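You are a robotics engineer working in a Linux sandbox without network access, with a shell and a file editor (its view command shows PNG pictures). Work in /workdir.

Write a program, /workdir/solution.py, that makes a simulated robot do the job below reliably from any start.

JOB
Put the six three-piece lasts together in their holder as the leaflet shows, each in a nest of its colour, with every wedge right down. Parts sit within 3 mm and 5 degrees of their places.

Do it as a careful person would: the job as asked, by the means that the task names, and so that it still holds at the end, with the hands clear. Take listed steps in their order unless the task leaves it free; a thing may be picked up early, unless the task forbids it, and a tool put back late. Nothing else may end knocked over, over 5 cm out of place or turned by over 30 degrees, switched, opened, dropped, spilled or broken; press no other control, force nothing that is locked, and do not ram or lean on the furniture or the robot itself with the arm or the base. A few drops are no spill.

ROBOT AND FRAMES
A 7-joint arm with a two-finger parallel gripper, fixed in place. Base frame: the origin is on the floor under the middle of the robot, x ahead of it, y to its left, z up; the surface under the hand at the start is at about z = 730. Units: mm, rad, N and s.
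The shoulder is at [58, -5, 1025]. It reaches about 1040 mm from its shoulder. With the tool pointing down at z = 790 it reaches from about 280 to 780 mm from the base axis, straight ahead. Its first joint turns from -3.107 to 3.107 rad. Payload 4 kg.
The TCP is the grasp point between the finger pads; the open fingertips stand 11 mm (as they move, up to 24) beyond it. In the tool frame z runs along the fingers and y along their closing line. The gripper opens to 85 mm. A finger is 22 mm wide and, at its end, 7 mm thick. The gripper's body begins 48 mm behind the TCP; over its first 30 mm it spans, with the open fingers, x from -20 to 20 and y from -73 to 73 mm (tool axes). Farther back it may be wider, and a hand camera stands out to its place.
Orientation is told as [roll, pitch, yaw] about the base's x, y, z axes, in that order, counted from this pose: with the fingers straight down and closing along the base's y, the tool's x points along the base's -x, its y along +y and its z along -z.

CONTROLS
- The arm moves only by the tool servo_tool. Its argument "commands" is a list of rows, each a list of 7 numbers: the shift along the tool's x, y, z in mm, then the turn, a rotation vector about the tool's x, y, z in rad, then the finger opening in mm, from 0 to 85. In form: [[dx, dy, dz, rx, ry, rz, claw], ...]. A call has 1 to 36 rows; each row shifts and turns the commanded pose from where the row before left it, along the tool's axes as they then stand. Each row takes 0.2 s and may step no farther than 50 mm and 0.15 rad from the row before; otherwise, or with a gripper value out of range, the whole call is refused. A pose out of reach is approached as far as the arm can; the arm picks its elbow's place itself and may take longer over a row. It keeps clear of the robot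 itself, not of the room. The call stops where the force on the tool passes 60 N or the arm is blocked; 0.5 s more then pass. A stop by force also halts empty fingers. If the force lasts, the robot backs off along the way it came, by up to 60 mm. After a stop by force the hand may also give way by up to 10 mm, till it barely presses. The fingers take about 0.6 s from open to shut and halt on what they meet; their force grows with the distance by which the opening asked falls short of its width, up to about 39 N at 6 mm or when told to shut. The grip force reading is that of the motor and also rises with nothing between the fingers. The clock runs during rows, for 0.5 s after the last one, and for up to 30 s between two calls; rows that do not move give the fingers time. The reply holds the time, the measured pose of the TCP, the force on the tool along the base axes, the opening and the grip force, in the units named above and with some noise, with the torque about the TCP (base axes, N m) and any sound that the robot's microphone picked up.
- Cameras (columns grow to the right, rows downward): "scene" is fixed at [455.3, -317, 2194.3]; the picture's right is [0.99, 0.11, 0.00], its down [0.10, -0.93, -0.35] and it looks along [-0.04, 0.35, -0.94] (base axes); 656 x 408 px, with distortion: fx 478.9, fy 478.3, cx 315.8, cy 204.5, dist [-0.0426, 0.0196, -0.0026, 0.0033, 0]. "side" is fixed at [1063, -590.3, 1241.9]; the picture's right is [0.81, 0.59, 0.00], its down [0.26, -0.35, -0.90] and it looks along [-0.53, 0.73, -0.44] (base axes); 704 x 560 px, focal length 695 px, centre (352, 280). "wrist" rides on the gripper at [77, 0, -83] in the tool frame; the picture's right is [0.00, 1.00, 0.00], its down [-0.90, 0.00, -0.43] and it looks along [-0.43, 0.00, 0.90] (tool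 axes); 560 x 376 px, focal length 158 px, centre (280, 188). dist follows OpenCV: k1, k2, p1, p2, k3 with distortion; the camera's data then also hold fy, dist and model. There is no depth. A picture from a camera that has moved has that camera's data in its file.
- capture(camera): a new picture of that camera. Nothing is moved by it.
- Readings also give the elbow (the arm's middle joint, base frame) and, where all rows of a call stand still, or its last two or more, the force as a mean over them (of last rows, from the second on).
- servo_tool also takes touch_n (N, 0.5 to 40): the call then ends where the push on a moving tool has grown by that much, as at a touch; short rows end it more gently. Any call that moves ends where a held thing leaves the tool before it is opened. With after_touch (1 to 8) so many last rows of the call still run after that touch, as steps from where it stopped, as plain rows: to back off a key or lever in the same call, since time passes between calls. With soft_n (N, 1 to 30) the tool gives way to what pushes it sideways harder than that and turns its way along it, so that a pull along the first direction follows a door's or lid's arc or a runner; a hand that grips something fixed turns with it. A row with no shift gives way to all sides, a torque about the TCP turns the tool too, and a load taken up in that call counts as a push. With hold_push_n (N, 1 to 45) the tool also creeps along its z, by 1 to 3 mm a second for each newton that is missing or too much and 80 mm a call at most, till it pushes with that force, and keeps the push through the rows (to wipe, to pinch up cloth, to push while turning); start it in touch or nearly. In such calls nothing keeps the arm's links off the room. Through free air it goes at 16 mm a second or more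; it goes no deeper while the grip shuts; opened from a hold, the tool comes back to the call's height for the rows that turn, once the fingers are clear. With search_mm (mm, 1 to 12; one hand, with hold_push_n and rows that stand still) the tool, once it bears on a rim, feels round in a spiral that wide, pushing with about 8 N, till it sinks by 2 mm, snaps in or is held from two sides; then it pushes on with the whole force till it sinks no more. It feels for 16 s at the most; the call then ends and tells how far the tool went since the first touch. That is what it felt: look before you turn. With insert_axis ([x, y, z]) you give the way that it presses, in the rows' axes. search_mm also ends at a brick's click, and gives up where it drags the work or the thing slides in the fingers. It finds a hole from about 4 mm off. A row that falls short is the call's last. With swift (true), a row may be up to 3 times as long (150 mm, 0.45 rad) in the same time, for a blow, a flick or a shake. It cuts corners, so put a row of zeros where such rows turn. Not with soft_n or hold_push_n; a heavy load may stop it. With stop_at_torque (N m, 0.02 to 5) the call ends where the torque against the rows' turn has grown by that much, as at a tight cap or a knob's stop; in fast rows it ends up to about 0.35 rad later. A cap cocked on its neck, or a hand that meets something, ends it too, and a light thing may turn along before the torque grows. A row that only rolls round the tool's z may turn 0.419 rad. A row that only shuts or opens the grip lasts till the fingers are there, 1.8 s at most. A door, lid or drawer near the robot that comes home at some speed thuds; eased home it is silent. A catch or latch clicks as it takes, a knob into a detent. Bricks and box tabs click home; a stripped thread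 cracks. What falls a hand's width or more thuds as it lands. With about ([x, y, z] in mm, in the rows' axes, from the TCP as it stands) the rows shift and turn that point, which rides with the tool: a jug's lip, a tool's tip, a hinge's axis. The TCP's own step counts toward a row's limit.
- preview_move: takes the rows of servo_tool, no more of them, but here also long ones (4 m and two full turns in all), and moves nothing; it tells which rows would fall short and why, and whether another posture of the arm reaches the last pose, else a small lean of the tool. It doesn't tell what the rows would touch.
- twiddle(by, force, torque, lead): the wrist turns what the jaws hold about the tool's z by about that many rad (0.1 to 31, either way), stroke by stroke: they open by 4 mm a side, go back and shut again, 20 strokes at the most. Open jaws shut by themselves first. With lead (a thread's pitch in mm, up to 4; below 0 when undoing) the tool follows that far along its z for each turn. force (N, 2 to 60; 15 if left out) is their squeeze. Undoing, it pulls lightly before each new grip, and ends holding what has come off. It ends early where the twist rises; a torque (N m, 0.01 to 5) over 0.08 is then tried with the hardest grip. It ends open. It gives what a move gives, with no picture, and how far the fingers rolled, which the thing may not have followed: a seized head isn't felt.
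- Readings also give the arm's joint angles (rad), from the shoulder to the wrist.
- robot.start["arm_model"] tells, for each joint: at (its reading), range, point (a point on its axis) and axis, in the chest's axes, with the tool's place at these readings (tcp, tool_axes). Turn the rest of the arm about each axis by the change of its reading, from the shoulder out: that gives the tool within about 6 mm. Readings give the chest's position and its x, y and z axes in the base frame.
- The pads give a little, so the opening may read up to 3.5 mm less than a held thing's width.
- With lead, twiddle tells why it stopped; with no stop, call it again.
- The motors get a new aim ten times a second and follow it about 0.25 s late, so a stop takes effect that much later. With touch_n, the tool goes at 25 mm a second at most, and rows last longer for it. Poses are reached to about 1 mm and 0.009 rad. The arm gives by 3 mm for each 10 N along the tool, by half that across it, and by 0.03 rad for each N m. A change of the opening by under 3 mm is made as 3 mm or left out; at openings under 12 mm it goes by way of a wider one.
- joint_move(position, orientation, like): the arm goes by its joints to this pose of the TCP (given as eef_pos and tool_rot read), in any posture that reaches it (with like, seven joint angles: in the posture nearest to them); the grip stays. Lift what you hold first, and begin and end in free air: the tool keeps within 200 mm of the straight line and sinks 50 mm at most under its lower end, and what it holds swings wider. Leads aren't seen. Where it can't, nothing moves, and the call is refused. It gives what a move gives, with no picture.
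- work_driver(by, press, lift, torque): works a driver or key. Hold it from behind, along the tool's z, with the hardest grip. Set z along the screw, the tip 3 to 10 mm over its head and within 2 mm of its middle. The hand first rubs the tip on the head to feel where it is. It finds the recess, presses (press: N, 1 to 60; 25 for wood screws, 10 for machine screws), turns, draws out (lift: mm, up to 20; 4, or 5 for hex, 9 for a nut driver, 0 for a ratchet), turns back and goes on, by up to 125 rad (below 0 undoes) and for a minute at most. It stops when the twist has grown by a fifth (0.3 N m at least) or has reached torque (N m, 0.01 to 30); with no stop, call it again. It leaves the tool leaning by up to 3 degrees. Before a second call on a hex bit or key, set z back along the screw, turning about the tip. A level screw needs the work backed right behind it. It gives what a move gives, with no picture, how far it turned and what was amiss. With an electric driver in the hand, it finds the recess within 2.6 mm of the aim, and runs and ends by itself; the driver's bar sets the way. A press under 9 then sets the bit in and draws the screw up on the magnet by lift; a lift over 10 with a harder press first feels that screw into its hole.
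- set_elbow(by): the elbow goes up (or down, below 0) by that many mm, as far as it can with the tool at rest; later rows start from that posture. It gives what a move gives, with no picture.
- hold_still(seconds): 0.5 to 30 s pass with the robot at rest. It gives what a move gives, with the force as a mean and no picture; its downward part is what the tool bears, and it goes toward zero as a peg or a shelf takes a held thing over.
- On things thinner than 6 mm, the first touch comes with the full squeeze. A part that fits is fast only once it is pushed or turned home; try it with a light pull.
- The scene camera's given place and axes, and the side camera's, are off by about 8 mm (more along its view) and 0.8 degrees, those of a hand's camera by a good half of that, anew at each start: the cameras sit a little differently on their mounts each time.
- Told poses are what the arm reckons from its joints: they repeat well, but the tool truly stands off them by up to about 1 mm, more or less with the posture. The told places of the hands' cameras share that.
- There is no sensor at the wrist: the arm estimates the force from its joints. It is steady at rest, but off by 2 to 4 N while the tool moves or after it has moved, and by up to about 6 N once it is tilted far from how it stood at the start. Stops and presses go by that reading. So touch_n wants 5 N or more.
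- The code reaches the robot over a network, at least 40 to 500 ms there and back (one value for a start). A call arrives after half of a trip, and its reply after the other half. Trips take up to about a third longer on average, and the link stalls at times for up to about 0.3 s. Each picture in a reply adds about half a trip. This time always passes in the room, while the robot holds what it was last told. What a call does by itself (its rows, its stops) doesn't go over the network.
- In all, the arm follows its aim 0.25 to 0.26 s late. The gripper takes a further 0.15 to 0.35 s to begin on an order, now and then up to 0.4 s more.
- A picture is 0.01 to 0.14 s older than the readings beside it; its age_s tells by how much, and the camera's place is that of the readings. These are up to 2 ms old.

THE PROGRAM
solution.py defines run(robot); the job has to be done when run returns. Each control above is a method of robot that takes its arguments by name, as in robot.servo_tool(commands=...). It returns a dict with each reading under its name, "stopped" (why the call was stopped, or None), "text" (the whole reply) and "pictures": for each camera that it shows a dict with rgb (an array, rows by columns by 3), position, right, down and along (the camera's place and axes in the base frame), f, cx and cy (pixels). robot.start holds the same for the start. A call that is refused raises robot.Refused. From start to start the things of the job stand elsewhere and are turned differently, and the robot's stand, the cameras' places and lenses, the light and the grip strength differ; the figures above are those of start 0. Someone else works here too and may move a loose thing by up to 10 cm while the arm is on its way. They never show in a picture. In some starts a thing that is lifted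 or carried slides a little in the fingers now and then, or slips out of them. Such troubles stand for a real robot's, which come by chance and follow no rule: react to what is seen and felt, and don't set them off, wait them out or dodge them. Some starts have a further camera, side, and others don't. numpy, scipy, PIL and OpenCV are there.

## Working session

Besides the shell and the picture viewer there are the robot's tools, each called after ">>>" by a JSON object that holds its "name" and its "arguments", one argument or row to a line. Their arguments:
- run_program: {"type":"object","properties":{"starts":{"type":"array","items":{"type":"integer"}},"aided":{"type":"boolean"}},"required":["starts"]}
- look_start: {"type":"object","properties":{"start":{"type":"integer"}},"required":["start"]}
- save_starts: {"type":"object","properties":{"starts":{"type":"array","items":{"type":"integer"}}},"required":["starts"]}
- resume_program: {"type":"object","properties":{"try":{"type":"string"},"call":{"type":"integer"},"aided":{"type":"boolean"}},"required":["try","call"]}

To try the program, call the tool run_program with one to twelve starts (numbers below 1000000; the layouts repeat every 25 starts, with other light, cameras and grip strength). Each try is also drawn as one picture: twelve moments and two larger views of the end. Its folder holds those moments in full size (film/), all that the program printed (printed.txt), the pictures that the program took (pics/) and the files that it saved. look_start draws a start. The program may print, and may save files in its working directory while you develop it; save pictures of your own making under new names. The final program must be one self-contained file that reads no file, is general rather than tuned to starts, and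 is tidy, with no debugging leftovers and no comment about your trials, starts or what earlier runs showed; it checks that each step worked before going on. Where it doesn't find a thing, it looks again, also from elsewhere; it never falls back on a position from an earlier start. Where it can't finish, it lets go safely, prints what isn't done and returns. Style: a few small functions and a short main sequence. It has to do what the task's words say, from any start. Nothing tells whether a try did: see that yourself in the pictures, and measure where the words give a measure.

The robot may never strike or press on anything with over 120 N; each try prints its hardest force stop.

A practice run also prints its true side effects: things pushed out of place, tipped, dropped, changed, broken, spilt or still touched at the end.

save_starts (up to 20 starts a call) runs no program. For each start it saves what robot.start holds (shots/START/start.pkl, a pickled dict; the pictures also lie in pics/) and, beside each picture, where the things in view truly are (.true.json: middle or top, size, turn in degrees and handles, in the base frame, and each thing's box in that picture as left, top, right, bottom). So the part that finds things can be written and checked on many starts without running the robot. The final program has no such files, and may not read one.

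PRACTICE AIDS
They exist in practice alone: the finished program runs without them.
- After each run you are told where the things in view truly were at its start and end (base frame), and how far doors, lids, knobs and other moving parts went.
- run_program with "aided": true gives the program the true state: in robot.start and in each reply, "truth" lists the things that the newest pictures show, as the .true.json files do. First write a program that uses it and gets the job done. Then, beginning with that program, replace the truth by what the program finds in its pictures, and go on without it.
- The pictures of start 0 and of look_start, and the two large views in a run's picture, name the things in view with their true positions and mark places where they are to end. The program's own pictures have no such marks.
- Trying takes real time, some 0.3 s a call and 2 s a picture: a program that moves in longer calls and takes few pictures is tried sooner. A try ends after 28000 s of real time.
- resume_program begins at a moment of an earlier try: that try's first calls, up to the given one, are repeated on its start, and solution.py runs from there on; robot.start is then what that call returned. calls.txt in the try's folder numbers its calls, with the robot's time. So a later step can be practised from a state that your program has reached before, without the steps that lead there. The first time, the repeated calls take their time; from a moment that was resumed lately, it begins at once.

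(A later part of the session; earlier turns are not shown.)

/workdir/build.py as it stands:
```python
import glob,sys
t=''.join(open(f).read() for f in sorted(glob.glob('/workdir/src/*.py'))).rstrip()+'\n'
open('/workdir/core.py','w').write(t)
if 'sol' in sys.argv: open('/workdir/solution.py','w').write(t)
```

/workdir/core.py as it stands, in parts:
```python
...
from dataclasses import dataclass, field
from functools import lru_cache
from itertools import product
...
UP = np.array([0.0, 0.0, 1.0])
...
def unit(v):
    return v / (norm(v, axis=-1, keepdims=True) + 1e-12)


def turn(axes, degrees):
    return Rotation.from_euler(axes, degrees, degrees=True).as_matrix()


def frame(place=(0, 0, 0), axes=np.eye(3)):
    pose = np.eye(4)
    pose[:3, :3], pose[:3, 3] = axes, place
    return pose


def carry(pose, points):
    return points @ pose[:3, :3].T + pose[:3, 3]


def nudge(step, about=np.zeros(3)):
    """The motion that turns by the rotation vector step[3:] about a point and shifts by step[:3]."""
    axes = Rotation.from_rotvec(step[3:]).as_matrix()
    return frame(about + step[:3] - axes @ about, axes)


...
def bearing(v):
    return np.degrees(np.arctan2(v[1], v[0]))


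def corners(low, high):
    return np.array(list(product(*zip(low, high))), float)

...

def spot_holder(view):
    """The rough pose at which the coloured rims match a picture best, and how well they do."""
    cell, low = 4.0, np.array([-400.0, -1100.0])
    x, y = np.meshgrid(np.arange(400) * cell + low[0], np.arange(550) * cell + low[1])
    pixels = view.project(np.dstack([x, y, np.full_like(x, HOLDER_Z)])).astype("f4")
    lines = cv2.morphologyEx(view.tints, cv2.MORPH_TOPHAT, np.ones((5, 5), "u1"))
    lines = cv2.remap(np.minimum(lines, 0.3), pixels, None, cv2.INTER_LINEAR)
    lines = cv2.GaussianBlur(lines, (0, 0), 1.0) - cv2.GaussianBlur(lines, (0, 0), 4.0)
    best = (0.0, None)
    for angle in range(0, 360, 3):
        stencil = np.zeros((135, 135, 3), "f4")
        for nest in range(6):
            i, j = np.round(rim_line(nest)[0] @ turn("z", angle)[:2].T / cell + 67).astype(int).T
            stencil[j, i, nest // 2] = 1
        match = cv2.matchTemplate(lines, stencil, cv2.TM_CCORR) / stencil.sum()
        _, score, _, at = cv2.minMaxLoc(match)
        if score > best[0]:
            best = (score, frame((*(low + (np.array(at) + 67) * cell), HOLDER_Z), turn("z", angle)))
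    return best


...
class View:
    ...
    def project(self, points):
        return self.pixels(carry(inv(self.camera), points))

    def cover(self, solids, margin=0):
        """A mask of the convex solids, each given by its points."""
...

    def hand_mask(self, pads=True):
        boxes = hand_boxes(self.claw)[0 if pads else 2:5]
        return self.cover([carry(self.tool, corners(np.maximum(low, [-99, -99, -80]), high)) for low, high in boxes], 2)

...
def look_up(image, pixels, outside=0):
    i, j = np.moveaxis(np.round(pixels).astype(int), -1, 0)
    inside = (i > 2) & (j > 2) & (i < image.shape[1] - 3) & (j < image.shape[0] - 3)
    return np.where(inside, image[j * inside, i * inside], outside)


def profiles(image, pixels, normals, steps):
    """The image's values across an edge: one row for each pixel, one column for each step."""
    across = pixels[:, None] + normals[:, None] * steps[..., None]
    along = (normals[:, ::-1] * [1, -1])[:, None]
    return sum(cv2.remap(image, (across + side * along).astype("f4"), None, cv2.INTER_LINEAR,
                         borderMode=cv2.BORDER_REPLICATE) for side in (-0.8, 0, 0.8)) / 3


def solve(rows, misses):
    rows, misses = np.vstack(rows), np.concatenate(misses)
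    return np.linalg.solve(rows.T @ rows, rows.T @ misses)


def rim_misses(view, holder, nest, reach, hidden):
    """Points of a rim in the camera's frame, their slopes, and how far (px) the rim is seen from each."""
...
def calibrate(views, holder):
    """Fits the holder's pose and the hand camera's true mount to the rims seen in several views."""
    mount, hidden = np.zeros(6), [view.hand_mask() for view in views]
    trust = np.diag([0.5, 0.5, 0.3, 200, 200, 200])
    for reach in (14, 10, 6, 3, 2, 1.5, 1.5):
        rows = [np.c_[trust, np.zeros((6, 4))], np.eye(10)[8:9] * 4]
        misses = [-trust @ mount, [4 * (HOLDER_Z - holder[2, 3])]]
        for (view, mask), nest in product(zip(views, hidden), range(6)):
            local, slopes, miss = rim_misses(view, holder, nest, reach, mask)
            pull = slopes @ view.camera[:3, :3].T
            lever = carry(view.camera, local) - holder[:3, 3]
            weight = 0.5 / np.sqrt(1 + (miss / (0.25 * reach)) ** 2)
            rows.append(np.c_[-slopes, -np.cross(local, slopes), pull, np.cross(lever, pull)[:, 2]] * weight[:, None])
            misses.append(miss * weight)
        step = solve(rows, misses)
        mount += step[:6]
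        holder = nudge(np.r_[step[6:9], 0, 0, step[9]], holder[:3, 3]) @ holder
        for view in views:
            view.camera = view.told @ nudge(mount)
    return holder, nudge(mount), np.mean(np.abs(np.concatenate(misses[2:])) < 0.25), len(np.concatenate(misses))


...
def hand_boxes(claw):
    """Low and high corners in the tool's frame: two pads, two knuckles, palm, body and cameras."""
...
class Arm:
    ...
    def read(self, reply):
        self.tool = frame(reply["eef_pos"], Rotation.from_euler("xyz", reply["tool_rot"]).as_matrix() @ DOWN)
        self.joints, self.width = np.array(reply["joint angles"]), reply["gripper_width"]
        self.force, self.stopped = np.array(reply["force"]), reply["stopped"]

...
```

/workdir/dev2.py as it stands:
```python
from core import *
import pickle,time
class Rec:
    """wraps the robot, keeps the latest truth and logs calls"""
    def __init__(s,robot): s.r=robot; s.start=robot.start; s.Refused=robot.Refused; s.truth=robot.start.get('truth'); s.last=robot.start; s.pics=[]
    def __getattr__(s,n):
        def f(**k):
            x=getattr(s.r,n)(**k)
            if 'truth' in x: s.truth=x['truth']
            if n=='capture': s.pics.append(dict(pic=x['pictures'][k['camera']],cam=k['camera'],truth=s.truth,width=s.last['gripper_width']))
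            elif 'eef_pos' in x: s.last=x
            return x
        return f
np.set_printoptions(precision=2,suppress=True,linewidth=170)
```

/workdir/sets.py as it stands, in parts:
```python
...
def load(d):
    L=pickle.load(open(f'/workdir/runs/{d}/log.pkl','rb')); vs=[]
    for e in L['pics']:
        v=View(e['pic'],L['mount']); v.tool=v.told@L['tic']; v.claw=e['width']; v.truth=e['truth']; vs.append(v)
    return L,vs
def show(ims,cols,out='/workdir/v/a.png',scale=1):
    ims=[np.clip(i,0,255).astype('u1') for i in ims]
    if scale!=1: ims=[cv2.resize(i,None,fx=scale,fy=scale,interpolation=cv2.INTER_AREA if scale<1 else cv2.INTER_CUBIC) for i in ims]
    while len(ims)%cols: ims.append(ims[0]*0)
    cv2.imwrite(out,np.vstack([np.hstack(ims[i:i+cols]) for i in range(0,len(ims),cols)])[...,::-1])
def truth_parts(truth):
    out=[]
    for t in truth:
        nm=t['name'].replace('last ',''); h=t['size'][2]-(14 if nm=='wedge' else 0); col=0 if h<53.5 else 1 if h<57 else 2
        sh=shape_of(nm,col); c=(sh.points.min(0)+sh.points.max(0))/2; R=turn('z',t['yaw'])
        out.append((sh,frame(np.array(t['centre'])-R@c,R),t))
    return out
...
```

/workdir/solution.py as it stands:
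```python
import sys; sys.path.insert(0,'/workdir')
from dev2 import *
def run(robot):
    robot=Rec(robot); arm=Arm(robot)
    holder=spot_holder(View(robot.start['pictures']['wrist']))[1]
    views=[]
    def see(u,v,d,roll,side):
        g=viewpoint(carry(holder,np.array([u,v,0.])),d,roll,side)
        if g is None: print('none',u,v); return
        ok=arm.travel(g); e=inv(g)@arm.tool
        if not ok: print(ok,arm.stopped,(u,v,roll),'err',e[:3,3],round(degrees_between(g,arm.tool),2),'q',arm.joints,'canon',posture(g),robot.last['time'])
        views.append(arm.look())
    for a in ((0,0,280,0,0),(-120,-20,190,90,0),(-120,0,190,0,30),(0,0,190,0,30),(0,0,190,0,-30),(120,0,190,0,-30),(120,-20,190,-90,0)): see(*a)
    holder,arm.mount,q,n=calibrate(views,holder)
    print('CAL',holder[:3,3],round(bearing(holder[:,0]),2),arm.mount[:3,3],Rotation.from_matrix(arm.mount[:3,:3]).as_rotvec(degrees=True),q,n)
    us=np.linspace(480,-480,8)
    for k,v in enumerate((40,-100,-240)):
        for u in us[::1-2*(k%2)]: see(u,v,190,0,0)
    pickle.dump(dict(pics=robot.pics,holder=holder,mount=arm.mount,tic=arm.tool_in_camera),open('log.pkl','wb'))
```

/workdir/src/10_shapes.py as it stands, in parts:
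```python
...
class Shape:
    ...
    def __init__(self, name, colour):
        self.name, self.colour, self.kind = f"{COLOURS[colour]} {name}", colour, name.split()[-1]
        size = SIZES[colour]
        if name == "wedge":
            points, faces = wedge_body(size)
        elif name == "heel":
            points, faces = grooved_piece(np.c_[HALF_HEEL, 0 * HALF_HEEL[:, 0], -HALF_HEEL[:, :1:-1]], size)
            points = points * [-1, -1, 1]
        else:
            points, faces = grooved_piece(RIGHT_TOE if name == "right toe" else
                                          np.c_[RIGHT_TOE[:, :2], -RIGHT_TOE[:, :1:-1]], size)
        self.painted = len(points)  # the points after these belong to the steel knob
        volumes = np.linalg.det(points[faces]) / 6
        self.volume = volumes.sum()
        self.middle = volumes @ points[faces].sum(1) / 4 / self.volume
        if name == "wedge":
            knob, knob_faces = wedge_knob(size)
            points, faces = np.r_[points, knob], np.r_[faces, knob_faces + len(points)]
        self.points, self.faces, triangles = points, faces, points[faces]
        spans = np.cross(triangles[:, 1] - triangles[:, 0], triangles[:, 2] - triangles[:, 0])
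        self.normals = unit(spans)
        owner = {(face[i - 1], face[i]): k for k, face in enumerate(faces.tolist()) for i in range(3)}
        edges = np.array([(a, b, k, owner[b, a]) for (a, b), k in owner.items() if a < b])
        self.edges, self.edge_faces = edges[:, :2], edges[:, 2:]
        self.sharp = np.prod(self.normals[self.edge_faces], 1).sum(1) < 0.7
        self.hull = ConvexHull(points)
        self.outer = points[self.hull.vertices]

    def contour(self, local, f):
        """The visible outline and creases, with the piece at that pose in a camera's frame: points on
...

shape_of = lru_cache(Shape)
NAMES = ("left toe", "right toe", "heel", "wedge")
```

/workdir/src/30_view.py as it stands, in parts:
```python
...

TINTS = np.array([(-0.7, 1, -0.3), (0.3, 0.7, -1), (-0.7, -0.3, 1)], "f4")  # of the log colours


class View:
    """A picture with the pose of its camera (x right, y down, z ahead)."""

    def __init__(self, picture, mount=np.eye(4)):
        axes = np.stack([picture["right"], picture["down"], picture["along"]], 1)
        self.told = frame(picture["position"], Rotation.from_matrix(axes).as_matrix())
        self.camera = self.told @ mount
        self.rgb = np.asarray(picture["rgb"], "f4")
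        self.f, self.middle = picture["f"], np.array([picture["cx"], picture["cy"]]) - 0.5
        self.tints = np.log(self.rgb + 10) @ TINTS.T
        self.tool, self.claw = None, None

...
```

View /workdir/v/a.png

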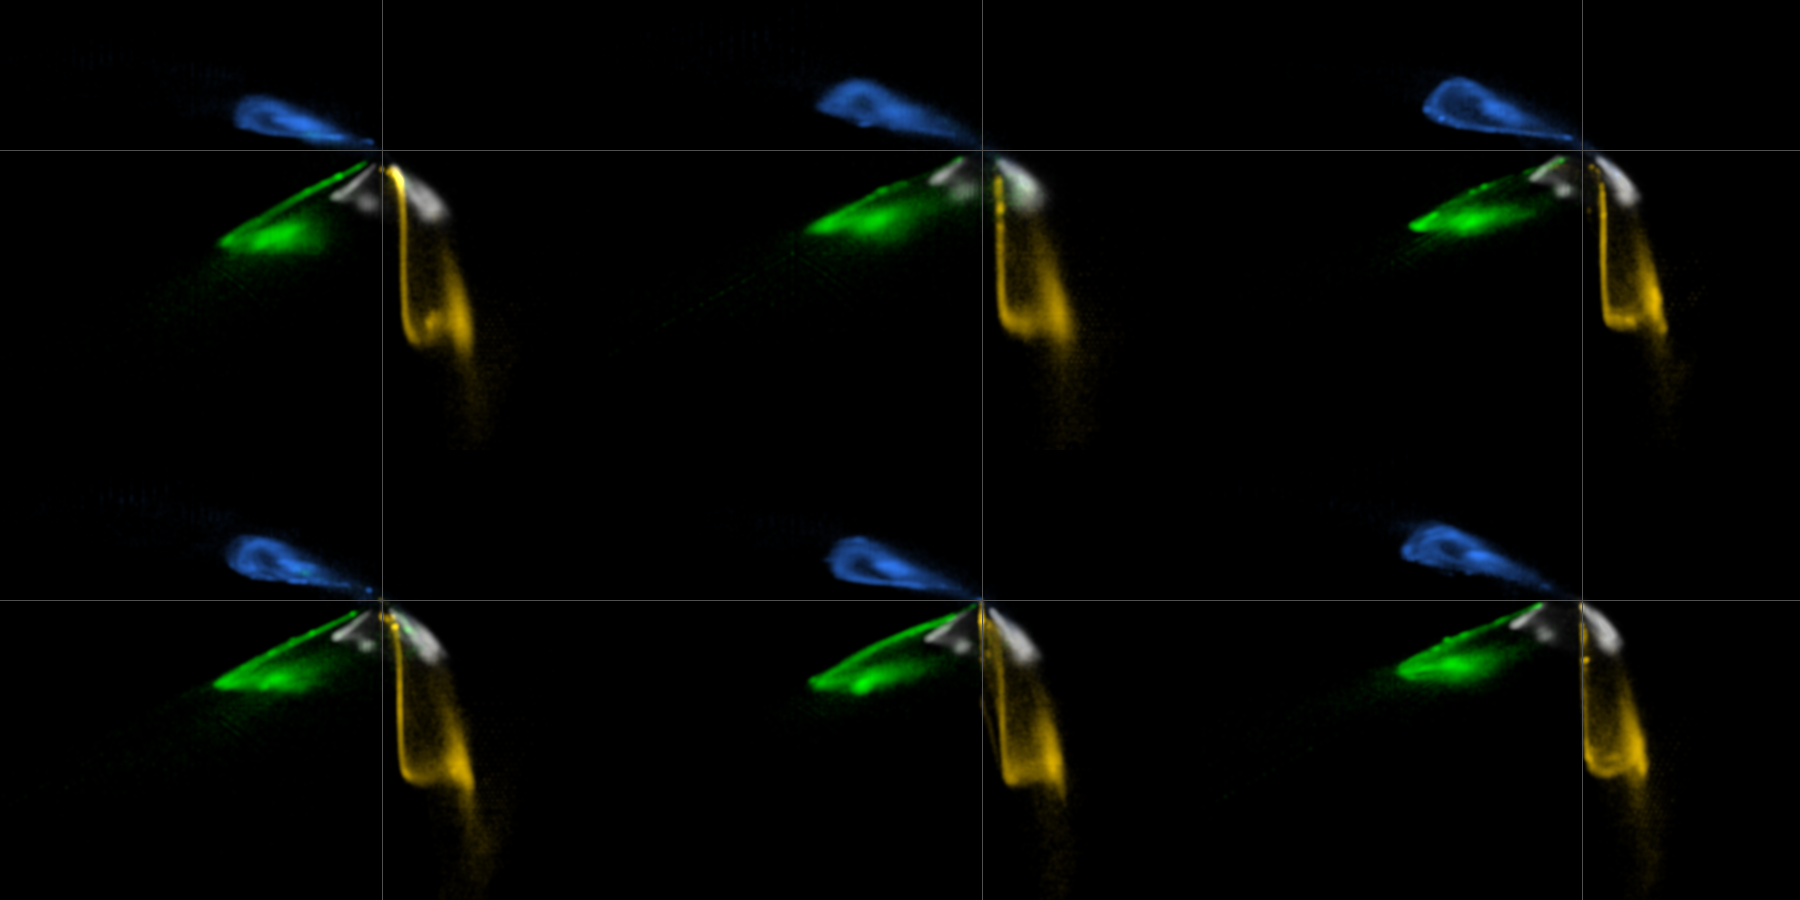

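```bash
cd /workdir && python3 - <<'E'
from sets import *
X=pickle.load(open('cols.pkl','rb'))
def lin(x,a,b): return np.log((x+a)/(255+b-x))
ims=[]
for mode in (0,1):
  for c,kk in enumerate('gyb'):
    im=np.zeros((450,600,3))
    for k,col in (('bg',(1,1,1)),('g',(0,1,0)),('y',(1,.8,0)),('b',(.2,.5,1))):
        x=X[k][:,:3]; l=np.log(x+10) if mode==0 else lin(x,12,6)
        t=l@TINTS[c]*(1 if mode==0 else .6)
        h=np.histogram2d(t,x.max(1)+np.random.rand(len(x)),bins=(450,600),range=((-.5,2),(0,256)))[0][::-1]; h=cv2.GaussianBlur(h,(0,0),1.5)
        im+=np.clip(np.log1p(h/h.sum()*2e5)/4,0,1)[...,None]*col*255*(.7 if k=='bg' else 1)
    im[360]=80; im[270]=50;im[180]=50
    ims.append(im)
show(ims,3)
E
```

```text
(no output)
```

View /workdir/v/a.png

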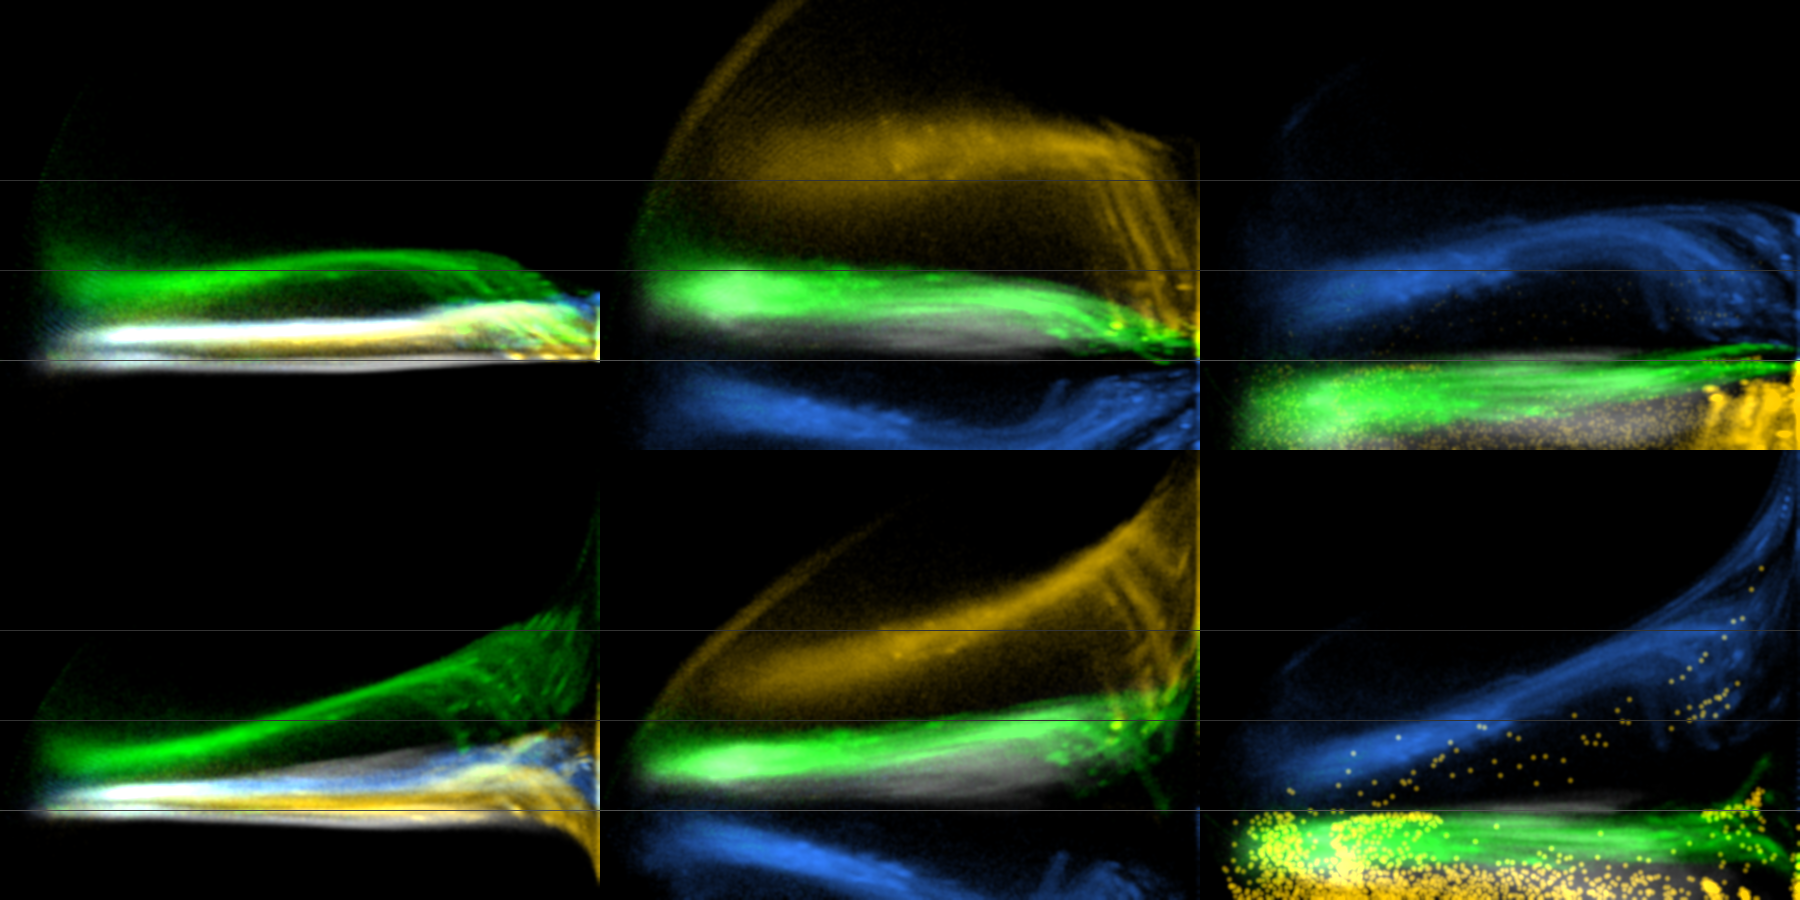

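```bash
cd /workdir && python3 - <<'E'
s=open('src/30_view.py').read()
s=s.replace('''  # of the log colours

''','''  # of the log colours
BRIGHTNESS = (0, 40, 120, 190, 225, 250)
LEAST_TINT = ((0.36, 0.28, 0.34, 0.35, 0.22, 0.1), (0.6, 0.6, 0.72, 0.68, 0.36, 0.09), (0.22, 0.15, 0.24, 0.24, 0.17, 0.1))


def paint_of(rgb):
    """For each pixel and colour, how sure it is (0 to 1) that the pixel shows that paint. Highlights are paler."""
    tints, brightness = np.log(rgb + 10) @ TINTS.T, rgb.max(-1)
    least = np.stack([np.interp(brightness, BRIGHTNESS, row) for row in LEAST_TINT], -1)
    hue_fits = (rgb + [4, 0, 0])[..., [1, 0, 2]] >= brightness[..., None]
    return (np.clip(2 * tints / least - 1.5, 0, 1) * hue_fits).astype("f4")

''',1)
s=s.replace('''        self.tool, self.claw = None, None''','''        self.paint = paint_of(cv2.GaussianBlur(self.rgb, (0, 0), 0.6))
        self.tool, self.claw = None, None''')
open('src/30_view.py','w').write(s)
E
python3 build.py; python3 - <<'E'
from sets import *
ims=[]
for s in (5,10,16,18,23):
    L,vs=load(f'007_start{s}'); ims+=[(vs[i].rgb*.25+vs[i].paint@np.array([(0,190,0),(190,190,0),(60,60,190)]))[:300] for i in (22,15,26)]
show(ims,3)
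E
```

```text
(no output)
```

View /workdir/v/a.png

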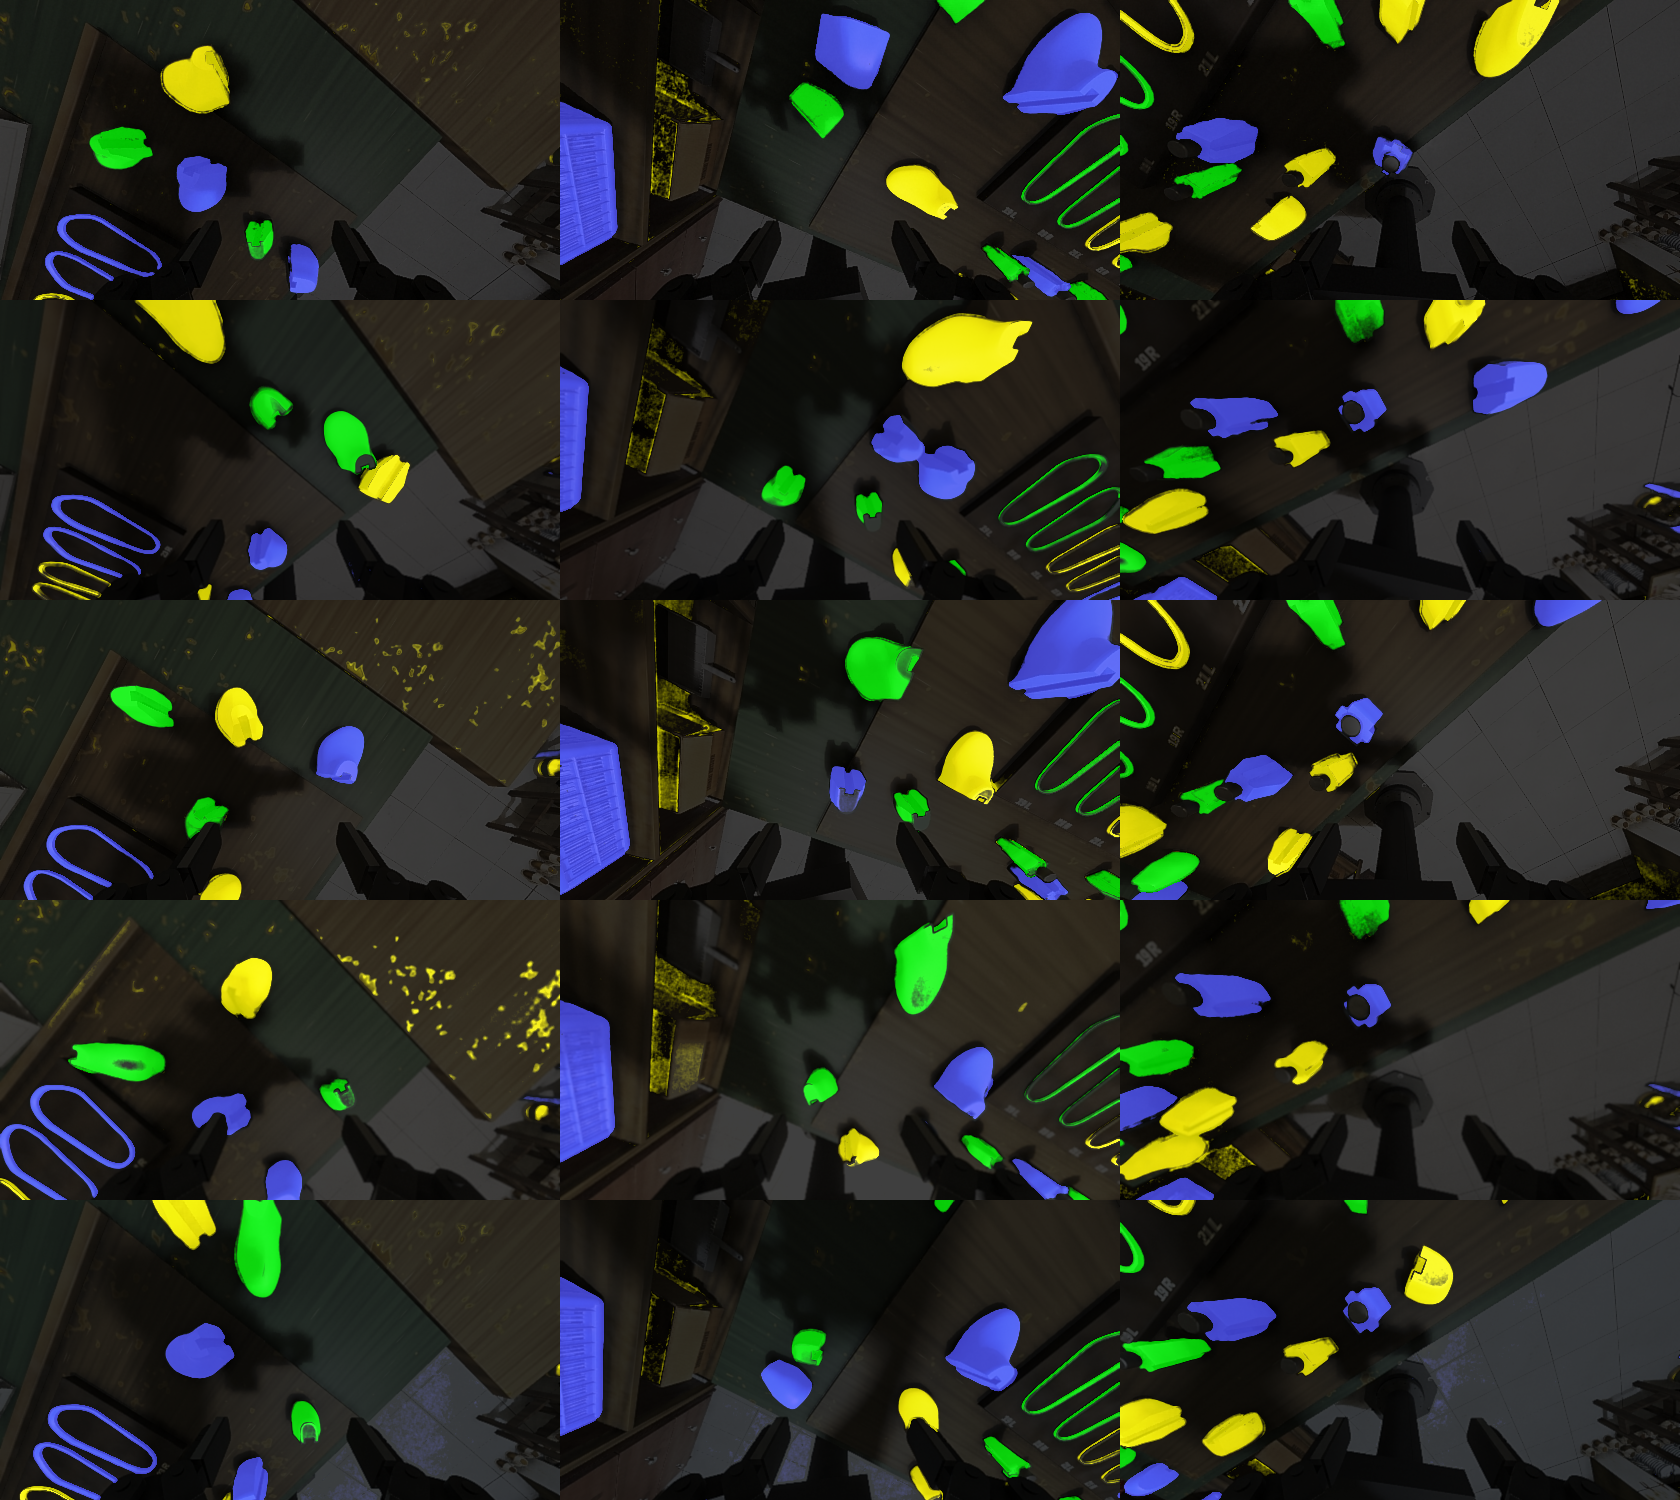

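```bash
cd /workdir && python3 - <<'E'
s=open('src/10_shapes.py').read()
s=s.replace('''        self.hull = ConvexHull(points)
''','''        areas = norm(spans, axis=1) / 2
        which = np.searchsorted(np.cumsum(areas), np.arange(5, areas.sum(), 10))
        blend = np.random.default_rng(0).dirichlet(np.ones(3), len(which))
        self.skin, self.skin_normals = np.einsum("ij,ijk->ik", blend, triangles[which]), self.normals[which]
        self.hull = ConvexHull(points)
''')
s=s.replace('''shape_of = lru_cache(Shape)
NAMES = ("left toe", "right toe", "heel", "wedge")
''','''shape_of = lru_cache(Shape)
NAMES = ("left toe", "right toe", "heel", "wedge")


@dataclass(eq=False)
class Piece:
    shape: Shape
    pose: np.ndarray
    match: float = 0.0  # the share of its outline that was found in the pictures
    nest: int = None

    @property
    def middle(self):
        return carry(self.pose, self.shape.middle)

    @property
    def outer(self):
        return carry(self.pose, self.shape.outer)
''')
open('src/10_shapes.py','w').write(s)
s=open('src/20_holder.py').read()
s=s.replace('''def spot_holder''','''SLABS = (  # low and high corners of the bench, the board, its lip and the plate with its rims
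    ((-900, -600, -60), (900, 600, -24)), ((-441, -263, -60), (443, 123, -15)),
    ((-441, 109, -60), (443, 123, -3)), ((-258, -88, -60), (258, 88, 0)))


def floor_z(points):
    """The height of what lies under points, all in the holder's frame."""
    return np.max([np.where(((points[..., :2] > low[:2]) & (points[..., :2] < high[:2])).all(-1), high[2], -60)
                   for low, high in SLABS], 0)


def spot_holder''')
open('src/20_holder.py','w').write(s)
s=open('src/30_view.py').read()
s=s.replace('''    def hand_mask(self, pads=True):
        boxes = hand_boxes(self.claw)[0 if pads else 2:5]
''','''    @cached_property
    def hand(self):
        boxes = hand_boxes(self.claw)[:5]
''').replace("[view.hand_mask() for view in views]","[view.hand for view in views]")
open('src/30_view.py','w').write(s)
s=open('src/00_head.py').read().replace('import lru_cache','import cached_property, lru_cache'); open('src/00_head.py','w').write(s)
E
cat > src/35_find.py <<'E'


# ---------------------------------------------------------------- finding the pieces

def edge_misses(view, shape, pose, reach, hidden):
    """Contour points in the camera's frame, their slopes, how far (px) an edge is seen from each,
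    how sure that is, the length that each stands for, and whether it is on the outline."""
    local, normals, outline, length = shape.contour(inv(view.camera) @ pose, view.f)
    keep = ~look_up(hidden, view.pixels(local), True)
    local, normals, outline, length = local[keep], normals[keep], outline[keep], length[keep]
    if not keep.any():
        return local, local, length, length, length, outline
    pixels, slopes, rows = view.pixels(local), view.slopes(local, normals), np.arange(len(local))
    reach = np.maximum(reach * norm(slopes, axis=1), 1.5)[:, None]
    span = np.ceil(reach.max()) + 2
    steps = np.arange(-span, span + 0.1, 0.5)
    rgb, paint = (profiles(image, pixels, normals, steps[None]) for image in (view.rgb, view.paint))
    paint, logs, steps = paint[..., shape.colour], np.log(rgb + 10), steps[4:-4]
    contrast = norm(logs[:, 2:-6] - logs[:, 6:-2], axis=2)
    contrast = np.clip((contrast - 0.06) / (contrast + 0.2), 0, 1)
    leaves_paint = np.clip(paint[:, :-8] - paint[:, 8:], 0, 1)
    strength = contrast * np.where(outline[:, None], 0.2 + leaves_paint, 0.6)
    best = (strength * np.exp(-(steps / reach) ** 2) * (np.abs(steps) <= reach)).argmax(1)
    change = unit((rgb[:, 8:] - rgb[:, :-8])[rows, best])
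    slope = np.einsum("ijk,ik->ij", rgb[:, 5:-3] - rgb[:, 3:-5], change)
    peak = np.where(np.abs(steps - steps[best, None]) <= 1, slope, -np.inf).argmax(1)
    mass = np.maximum(slope - 0.3 * slope[rows, peak, None], 0) * (np.abs(steps - steps[peak, None]) <= 1) + 1e-9
    return local, slopes, mass @ steps / mass.sum(1), np.minimum(2 * strength[rows, best], 1), length, outline


def hidden_in(view, piece, others):
    """Where the hand or other pieces hide a piece's edges, or show the same paint behind them."""
    def distance(thing):
        return norm(thing.middle - view.camera[:3, 3])

    return view.hand | view.cover([other.outer for other in others if norm(other.middle - piece.middle) < 160 and (
        other.shape.colour == piece.shape.colour or distance(other) < distance(piece))], 2)


def good_views(views, spot, count=6):
    near = [view for view in views if norm(spot - view.camera[:3, 3]) < 330
            and carry(inv(view.camera), spot)[2] > 50 and not look_up(view.hand, view.project(spot), True)]
    return sorted(near, key=lambda view: norm(spot - view.camera[:3, 3]))[:count]


def refine(piece, views, others=(), reaches=(8, 6, 4, 3, 2, 1.5, 1.5), trust=np.zeros((0, 6))):
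    """The piece, moved to where its edges meet those in the pictures. The rows of trust weigh
    shifts and turns (about its middle) away from where it was thought to be."""
    masks = [hidden_in(view, piece, others) for view in views]
    shape, pose, moved = piece.shape, piece.pose, np.zeros(6)
    for reach in reaches:
        middle, found, shown = carry(pose, shape.middle), 0.0, 1e-9
        rows, misses = [np.diag([0.2, 0.2, 0.2, 4, 4, 4]), trust], [np.zeros(6), -trust @ moved]
        for view, mask in zip(views, masks):
            local, slopes, miss, sure, length, outline = edge_misses(view, shape, pose, reach, mask)
            pull = slopes @ view.camera[:3, :3].T
            off = miss / np.maximum(norm(slopes, axis=1), 1)
            weight = np.sqrt(sure * length / 3 / (1 + (off / (0.3 * reach)) ** 2))
            rows.append(np.c_[pull, np.cross(carry(view.camera, local) - middle, pull)] * weight[:, None])
            misses.append(miss * weight)
            found += (sure * length * np.exp(-off ** 2))[outline].sum()
            shown += length[outline].sum()
        step = solve(rows, misses)
        pose, moved = nudge(step, middle) @ pose, moved + step
    return Piece(shape, pose, found / max(shown, 60), piece.nest)


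CELL, GRID_LOW, GRID_CELLS = 4.0, np.array([-680.0, -380.0, -46.0]), (340, 150, 42)


def carve(views, holder):
    """For each colour and cell over the bench, how well the pictures agree that there is such paint."""
    cells = np.moveaxis(np.indices(GRID_CELLS, "f4"), 0, -1) * CELL + GRID_LOW.astype("f4")
    room = (cells[..., 2] > floor_z(cells[:, :, :1]) + 2) & (cells[..., 2] < 80) & (np.abs(cells[..., 1] + 75) < 225)
    room &= np.abs(cells[..., 0]) < 600
    points = carry(holder, cells[room]).astype("f4")
    ayes, votes = np.zeros((2, len(points), 3), "f4")
    for view in views:
        near = np.flatnonzero(norm(points - view.camera[:3, 3].astype("f4"), axis=1) < 330)
        pixels = view.project(points[near])
        clear = ~look_up(view.hand, pixels, True)
        i, j = np.round(pixels[clear]).astype(int).T
        paint = view.paint[j, i]
        ayes[near[clear]] += paint
        votes[near[clear]] += 1 - paint.sum(1, keepdims=True) + paint  # other paint may merely stand in front
    solid = np.zeros((3, *GRID_CELLS), "f4")
    solid[:, room] = (np.clip((ayes / np.maximum(votes, 2.6) - 0.6) / 0.3, 0, 1)).T
    return solid


def cell_of(points):
    return np.round((points - GRID_LOW) / CELL).astype(int)


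def wipe(solid, outer):
    """Takes a convex body, given by its points in the holder's frame, out of the carved cells."""
    low, high = np.maximum(cell_of(outer.min(0)) - 3, 0), np.minimum(cell_of(outer.max(0)) + 4, GRID_CELLS)
    cells = np.indices(np.maximum(high - low, 0)).reshape(3, -1).T + low
    planes = ConvexHull(outer).equations
    solid[tuple(cells[((cells * CELL + GRID_LOW) @ planes[:, :3].T + planes[:, 3]).max(1) < 7].T)] = 0


@lru_cache
def postures(upright):
    if upright:
        return turn("z", np.arange(0, 360, 10)[:, None])
    tilts = [(tilt, spin) for tilt in range(20, 181, 20)
             for spin in np.linspace(0, 360, 1 + int(17 * np.sin(np.radians(tilt))), endpoint=False)]
    return turn("ZXZ", [(yaw, *tilt) for tilt in tilts for yaw in range(0, 360, 20)])


def rough_poses(solid, spot, shape, upright, count):
    """The poses (holder's frame) near a spot at which the shape fills the carved cells best."""
    every = len(shape.skin) // 160
    skin, normals = shape.skin[::every] - shape.middle, shape.skin_normals[::every]
    probes, weights = np.r_[skin - 2 * normals, skin + 6 * normals], np.repeat([1, -1], len(skin)) / len(skin)
    shifts = np.array(list(product(range(-12, 13, 4), range(-12, 13, 4), [0]))) + np.r_[spot[:2], 0]
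    shifts[:, 2] = floor_z(shifts)
    strides = np.array([GRID_CELLS[1] * GRID_CELLS[2], GRID_CELLS[2], 1])
    bases, rated = cell_of(shifts) @ strides, []
    for axes in postures(upright):
        lift = -UP * ((shape.outer - shape.middle) @ axes[2]).min()
        offsets = np.round((probes @ axes.T + lift) / CELL).astype(int) @ strides
        scores = solid.take(bases[:, None] + offsets, mode="clip") @ weights
        rated.append((scores.max(), frame(shifts[scores.argmax()] + lift - axes @ shape.middle, axes)))
    chosen = []
    for score, pose in sorted(rated, key=lambda pair: -pair[0]):
        if len(chosen) < count and all(np.trace(pose[:3, :3].T @ other[:3, :3]) < 2.55 for _, other in chosen):
            chosen.append((score, pose))
    return chosen


def identify(solid, spot, colour, views, holder, others):
    """The piece that best explains the paint at a spot: one that stands, or else one that lies anyhow."""
    views, tried = good_views(views, carry(holder, spot)), []
    for upright, count in ((True, 2), (False, 6)):
        guesses = [(score, Piece(shape_of(name, colour), holder @ pose)) for name in NAMES
                   for score, pose in rough_poses(solid, spot, shape_of(name, colour), upright, count)]
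        guesses.sort(key=lambda pair: -pair[0])
        fits = [refine(guess, views[:4], others, (9, 7, 5, 4, 3)) for _, guess in guesses[:2 * count]]
        tried += [refine(fit, views, others, (4, 3, 2, 1.5, 1.5)) for fit in sorted(fits, key=lambda fit: -fit.match)[:count]]
        best = max(tried, key=lambda piece: piece.match)
        if best.match > 0.66:
            break
    DEBUG.append(tried)
    return best

DEBUG = []


def find_pieces(views, holder, known):
    """The pieces that the pictures show besides the known ones."""
    solids, found = carve(views, holder), []
    for colour, solid in enumerate(solids):
        for piece in known:
            wipe(solid, carry(inv(holder), piece.outer))
        for _ in range(10):
            density = ndimage.gaussian_filter(solid, 3, truncate=2.5)
            if density.max() < 0.33:
                break
            spot = np.array(np.unravel_index(density.argmax(), GRID_CELLS)) * CELL + GRID_LOW
            piece = identify(solid, spot, colour, views, holder, known + found)
            wipe(solid, spot + corners([-9] * 3, [9] * 3))
            piece.density = density.max()
            if piece.match > 0.4:
                found.append(piece)
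                wipe(solid, carry(inv(holder), piece.outer))
    return found
E
sed -i 's/v.hand_mask()/v.hand/' sets.py; python3 build.py; cat > t_find.py <<'E'
from sets import *
import core,sys
def err(p,truth):
    c=carry(p.pose,(p.shape.points.min(0)+p.shape.points.max(0))/2)
    sh,T,t=min(truth_parts(truth),key=lambda q:norm(c-q[2]['centre']))
    if norm(c-t['centre'])>25: return 'no truth'
    dy=(bearing(p.pose[:,0])-t['yaw']+180)%360-180
    if p.shape.kind=='wedge': dy=(dy+90)%180-90
    return ('' if sh is p.shape else 'WRONG ')+f"{c-t['centre']} yaw {dy:.1f} tilt {np.degrees(np.arccos(p.pose[2,2])):.1f}/{t['tilt']}"
if __name__=='__main__':
  np.set_printoptions(precision=1)
  for d in sys.argv[1:]:
    L,vs=load(d); t=time.time(); core.DEBUG.clear(); P=find_pieces(vs[7:],L['holder'],[]); print(d,len(P),len(core.DEBUG),time.time()-t)
    for p in P:
        tr=[x for x in core.DEBUG if p in x][0]; alt=max([q.match for q in tr if q.shape is not p.shape]+[0])
        print(f'{p.shape.name:17s} m {p.match:.2f} alt {alt:.2f} d {p.density:.2f} n{len(tr)} v{len(good_views(vs[7:],p.middle))}',err(p,vs[-1].truth))
    pickle.dump([(p.shape.name,p.pose) for p in P],open(f'runs/{d}/found.pkl','wb'))
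E
export OMP_NUM_THREADS=1 OPENBLAS_NUM_THREADS=1; python3 t_find.py 007_start5 > v/o1.txt 2>&1 & python3 t_find.py 007_start10; wait; cat v/o1.txt
```

```text
007_start10 18 18 16.21174430847168
green right toe   m 0.71 alt 0.40 d 0.79 n2 v4 [ 0.5 -2.1  0.3] yaw -0.2 tilt 0.5/0
green left toe    m 0.78 alt 0.44 d 0.77 n2 v3 [ 1.6 -0.9  0.1] yaw 0.3 tilt 0.4/0
green heel        m 0.68 alt 0.00 d 0.57 n2 v6 [ 1.2 -0.9  0.4] yaw 1.3 tilt 0.7/0
green heel        m 0.72 alt 0.00 d 0.51 n2 v4 [ 0.4 -2.2  0.1] yaw 1.0 tilt 0.3/0
green wedge       m 0.60 alt 0.18 d 0.44 n8 v6 [ 0.9 -1.2  0.1] yaw 1.1 tilt 1.1/0
green wedge       m 0.59 alt 0.22 d 0.39 n8 v6 [ 0.7 -1.5 -0. ] yaw 1.3 tilt 0.2/0
yellow right toe  m 0.76 alt 0.52 d 0.84 n2 v4 [ 2.  -1.2  0.7] yaw 0.1 tilt 0.4/0
yellow heel       m 0.77 alt 0.36 d 0.82 n8 v3 [ 0.3 -0.9  0.3] yaw 0.0 tilt 105.6/106
yellow heel       m 0.78 alt 0.00 d 0.77 n2 v6 [ 0.9 -1.4  0.2] yaw -0.5 tilt 0.4/0
yellow heel       m 0.42 alt 0.39 d 0.74 n8 v3 WRONG [-8.4 -3.4 -7.9] yaw -14.2 tilt 106.3/0
yellow wedge      m 0.70 alt 0.00 d 0.56 n2 v6 [ 0.4 -1.8  0. ] yaw 2.0 tilt 0.5/0
yellow wedge      m 0.67 alt 0.00 d 0.40 n2 v6 [ 0.3 -1.4  0.1] yaw 1.2 tilt 0.4/0
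blue right toe    m 0.74 alt 0.47 d 0.85 n2 v6 [ 1.5 -0.9  0.3] yaw 0.1 tilt 0.3/0
blue left toe     m 0.78 alt 0.46 d 0.83 n2 v5 [-0.1 -2.   0.1] yaw 0.5 tilt 0.5/0
blue heel         m 0.68 alt 0.32 d 0.80 n2 v6 no truth
blue heel         m 0.72 alt 0.00 d 0.80 n2 v6 [ 2.2 -1.7  0.3] yaw 0.4 tilt 0.7/0
blue wedge        m 0.76 alt 0.00 d 0.66 n2 v6 no truth
blue wedge        m 0.68 alt 0.00 d 0.60 n2 v6 [ 0.6 -1.7 -0.2] yaw 0.8 tilt 0.5/0
007_start5 18 19 18.817800998687744
green left toe    m 0.71 alt 0.43 d 0.77 n2 v3 [-5.  -0.3 -0.2] yaw -0.5 tilt 0.3/0
green right toe   m 0.74 alt 0.47 d 0.77 n2 v4 [-1.9  1.8  0.6] yaw -0.5 tilt 0.7/0
green heel        m 0.77 alt 0.45 d 0.70 n8 v4 [-3.4 -1.3 -0. ] yaw -0.6 tilt 92.5/93
green heel        m 0.78 alt 0.00 d 0.55 n2 v6 [-2.7  1.6  0.7] yaw 0.1 tilt 0.6/0
green wedge       m 0.62 alt 0.21 d 0.41 n8 v6 [-3.5  0.6  0.9] yaw -2.2 tilt 0.7/0
green wedge       m 0.61 alt 0.17 d 0.38 n8 v6 [-3.6  1.9  0.9] yaw -1.7 tilt 0.7/0
yellow left toe   m 0.82 alt 0.32 d 0.91 n2 v4 [-2.5  1.8  0.9] yaw -0.1 tilt 11.6/11
yellow right toe  m 0.71 alt 0.41 d 0.84 n2 v6 [-2.1  0.3  1.4] yaw -1.3 tilt 1.0/0
yellow heel       m 0.78 alt 0.00 d 0.73 n2 v6 [-2.3  0.1  1.8] yaw -0.3 tilt 1.1/0
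yellow heel       m 0.74 alt 0.00 d 0.67 n2 v5 [-1.6  2.1  0.8] yaw -0.5 tilt 0.6/0
yellow wedge      m 0.72 alt 0.00 d 0.60 n2 v6 [-3.   1.9  1.2] yaw -1.7 tilt 0.1/0
yellow wedge      m 0.74 alt 0.00 d 0.53 n2 v6 [-1.9  1.4  1.5] yaw -0.4 tilt 0.7/0
blue left toe     m 0.79 alt 0.52 d 0.88 n2 v6 [-3.   1.6  0.6] yaw 0.9 tilt 0.2/0
blue right toe    m 0.63 alt 0.41 d 0.87 n8 v5 [-3.   0.2  0.9] yaw -0.3 tilt 0.2/0
blue heel         m 0.88 alt 0.40 d 0.86 n8 v3 [-3.7 -1.1  1.2] yaw -0.4 tilt 92.0/92
blue heel         m 0.85 alt 0.00 d 0.79 n2 v5 no truth
blue wedge        m 0.73 alt 0.00 d 0.64 n2 v6 no truth
blue wedge        m 0.75 alt 0.00 d 0.60 n2 v6 [-2.2  1.4  1.8] yaw -1.0 tilt 0.8/0
```

```bash
cd /workdir && cat > t_cal.py <<'E'
from sets import *
import sys
def view_fit(v,holder):
    x=np.zeros(6); c0=v.camera.copy()
    for reach in (4,2,1.5,1.5):
        rows=[np.diag([.01]*3+[1]*3)]; ms=[np.zeros(6)]
        for n in range(6):
            l,s,m=rim_misses(v,holder,n,reach,v.hand); w=1/np.sqrt(1+(m/(.3*reach))**2)
            rows.append(np.c_[-s,-np.cross(l,s)]*w[:,None]); ms.append(m*w)
        x+=solve(rows,ms); v.camera=c0@nudge(x)
    tgt=carry(inv(c0),holder[:3,3]); D=v.camera@inv(c0); v.camera=c0
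    return x,len(np.concatenate(ms)),np.std(np.concatenate(ms)),carry(D,holder[:3,3])-holder[:3,3],Rotation.from_matrix(D[:3,:3]).as_rotvec(degrees=True)
for d in sys.argv[1:]:
    L,vs=load(d); print(d)
    for i in list(range(7))+[9,10,11,12,18,19]:
        x,n,sd,dh,dr=view_fit(vs[i],L['holder']); print(i,'cam',x[:3],'at holder',dh,'rot',dr,n,round(sd,2),round(L['pics'][i]['pic'].get('age_s',0),2))
    h,m,q,n=calibrate(vs,L['holder']); print(h[:3,3],bearing(h[:,0]),m[:3,3],Rotation.from_matrix(m[:3,:3]).as_rotvec(degrees=True))
    print(L['holder'][:3,3],L['mount'][:3,3])
    s=pickle.load(open(f'shots/{d.split("start")[1]}/start.pkl','rb')); print({k:v for k,v in s.items() if 'chest' in k})
E
python3 t_cal.py 007_start5 007_start10
```

```text
007_start5
0 cam [ 1.04 -0.2   0.19] at holder [ 0.41  0.46 -0.25] rot [0.28 0.03 0.  ] 392 0.22 0.05
1 cam [-1.81 -0.02 -0.39] at holder [-0.9  -0.76  0.61] rot [ 0.16 -0.3  -0.24] 246 0.25 0.06
2 cam [-1.43  0.45 -0.07] at holder [-0.02 -0.21  1.03] rot [-0.24 -0.29 -0.32] 258 0.26 0.04
3 cam [ 0.63 -1.75 -0.49] at holder [ 0.52 -0.06 -0.4 ] rot [-0.19  0.43 -0.13] 255 0.25 0.04
4 cam [1.78 0.28 0.83] at holder [ 0.3  -0.28 -0.37] rot [ 0.48 -0.02 -0.  ] 328 0.28 0.03
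5 cam [ 0.02 -0.59  0.3 ] at holder [-0.   -0.07 -0.26] rot [0.08 0.14 0.13] 307 0.25 0.06
6 cam [-0.12 -1.56 -0.03] at holder [-0.21  0.01  0.44] rot [0.47 0.12 0.16] 260 0.24 0.04
9 cam [ 1.53  0.82 -0.29] at holder [ 0.35 -0.21  0.89] rot [ 0.46 -0.21  0.04] 221 0.27 0.03
10 cam [-0.2   0.82 -0.08] at holder [0.27 0.32 0.02] rot [ 0.11 -0.3  -0.01] 329 0.29 0.04
11 cam [ 1.4   0.69 -0.31] at holder [ 0.51 -0.23  0.09] rot [ 0.37 -0.09 -0.1 ] 344 0.31 0.02
12 cam [ 0.7   1.9  -0.96] at holder [-0.56  0.06  0.22] rot [ 0.46  0.01 -0.03] 228 0.27 0.04
18 cam [0.47 2.14 1.25] at holder [ 0.33 -1.14  1.15] rot [ 0.34 -0.64 -0.33] 142 0.27 0.03
19 cam [0.84 0.9  0.3 ] at holder [ 1.21 -0.59  0.55] rot [ 0.15 -0.47 -0.16] 193 0.25 0.03
[616.66 274.01 754.28] -44.82111626790309 [ 3.47 -2.5  -2.63] [ 0.02 -0.34  0.14]
[616.52 273.88 754.18] [ 2.89 -2.02 -2.57]
{'chest position': [-0.0, 0.0, 1024.7], 'chest axes': [[1.0, -0.0002, 0.0], [0.0002, 1.0, 0.0], [0.0, 0.0, 1.0]]}
007_start10
0 cam [-0.26 -0.64 -0.12] at holder [-0.04 -0.11 -0.14] rot [-0.14  0.09  0.07] 382 0.22 0.04
1 cam [ 0.56 -0.24  0.26] at holder [ 0.29  0.32 -0.29] rot [-0.09  0.04  0.08] 252 0.18 0.02
2 cam [-1.81  0.71 -0.04] at holder [ 0.06 -0.08  1.3 ] rot [-0.18 -0.44  0.01] 273 0.28 0.02
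3 cam [-0.2  -0.91 -0.21] at holder [-0.24 -0.17 -0.14] rot [-0.27  0.25 -0.01] 279 0.28 0.04
4 cam [ 0.25 -0.83 -0.08] at holder [ 0.24  0.21 -0.27] rot [0.02 0.18 0.  ] 304 0.25 0.02
5 cam [ 0.04 -0.68 -0.02] at holder [-0.09 -0.02  0.01] rot [-0.    0.22  0.1 ] 309 0.25 0.03
6 cam [ 0.57 -0.25  0.15] at holder [-0.12 -0.21 -0.29] rot [ 0.06 -0.11  0.02] 252 0.21 0.04
9 cam [ 2.25  0.4  -0.12] at holder [-0.62 -1.48  1.74] rot [0.43 0.18 0.22] 219 0.25 0.03
10 cam [-0.42 -0.44  0.15] at holder [-0.14  0.04 -0.27] rot [-0.11  0.06  0.08] 328 0.27 0.04
11 cam [ 0.25 -0.63 -0.19] at holder [ 0.15  0.27 -0.14] rot [-0.    0.19  0.08] 319 0.28 0.03
12 cam [-1.35 -0.14 -0.84] at holder [-0.02  0.73  1.59] rot [-0.17 -0.18  0.07] 208 0.25 0.03
18 cam [ 0.47 -0.91 -1.36] at holder [-0.02 -0.03 -0.03] rot [-0.24  0.41  0.1 ] 147 0.3 0.05
19 cam [ 0.12 -0.08  0.29] at holder [-0.23 -0.09 -0.29] rot [0.01 0.03 0.07] 182 0.23 0.02
[549.61 342.13 754.33] -45.041763493090734 [-1.17 -1.67 -1.18] [ 0.12  0.19 -0.29]
[549.49 341.99 754.27] [-1.   -1.43 -1.15]
{'chest position': [0.1, -0.0, 1024.7], 'chest axes': [[1.0, -0.0002, 0.0], [0.0002, 1.0, 0.0], [0.0, 0.0, 1.0]]}
```

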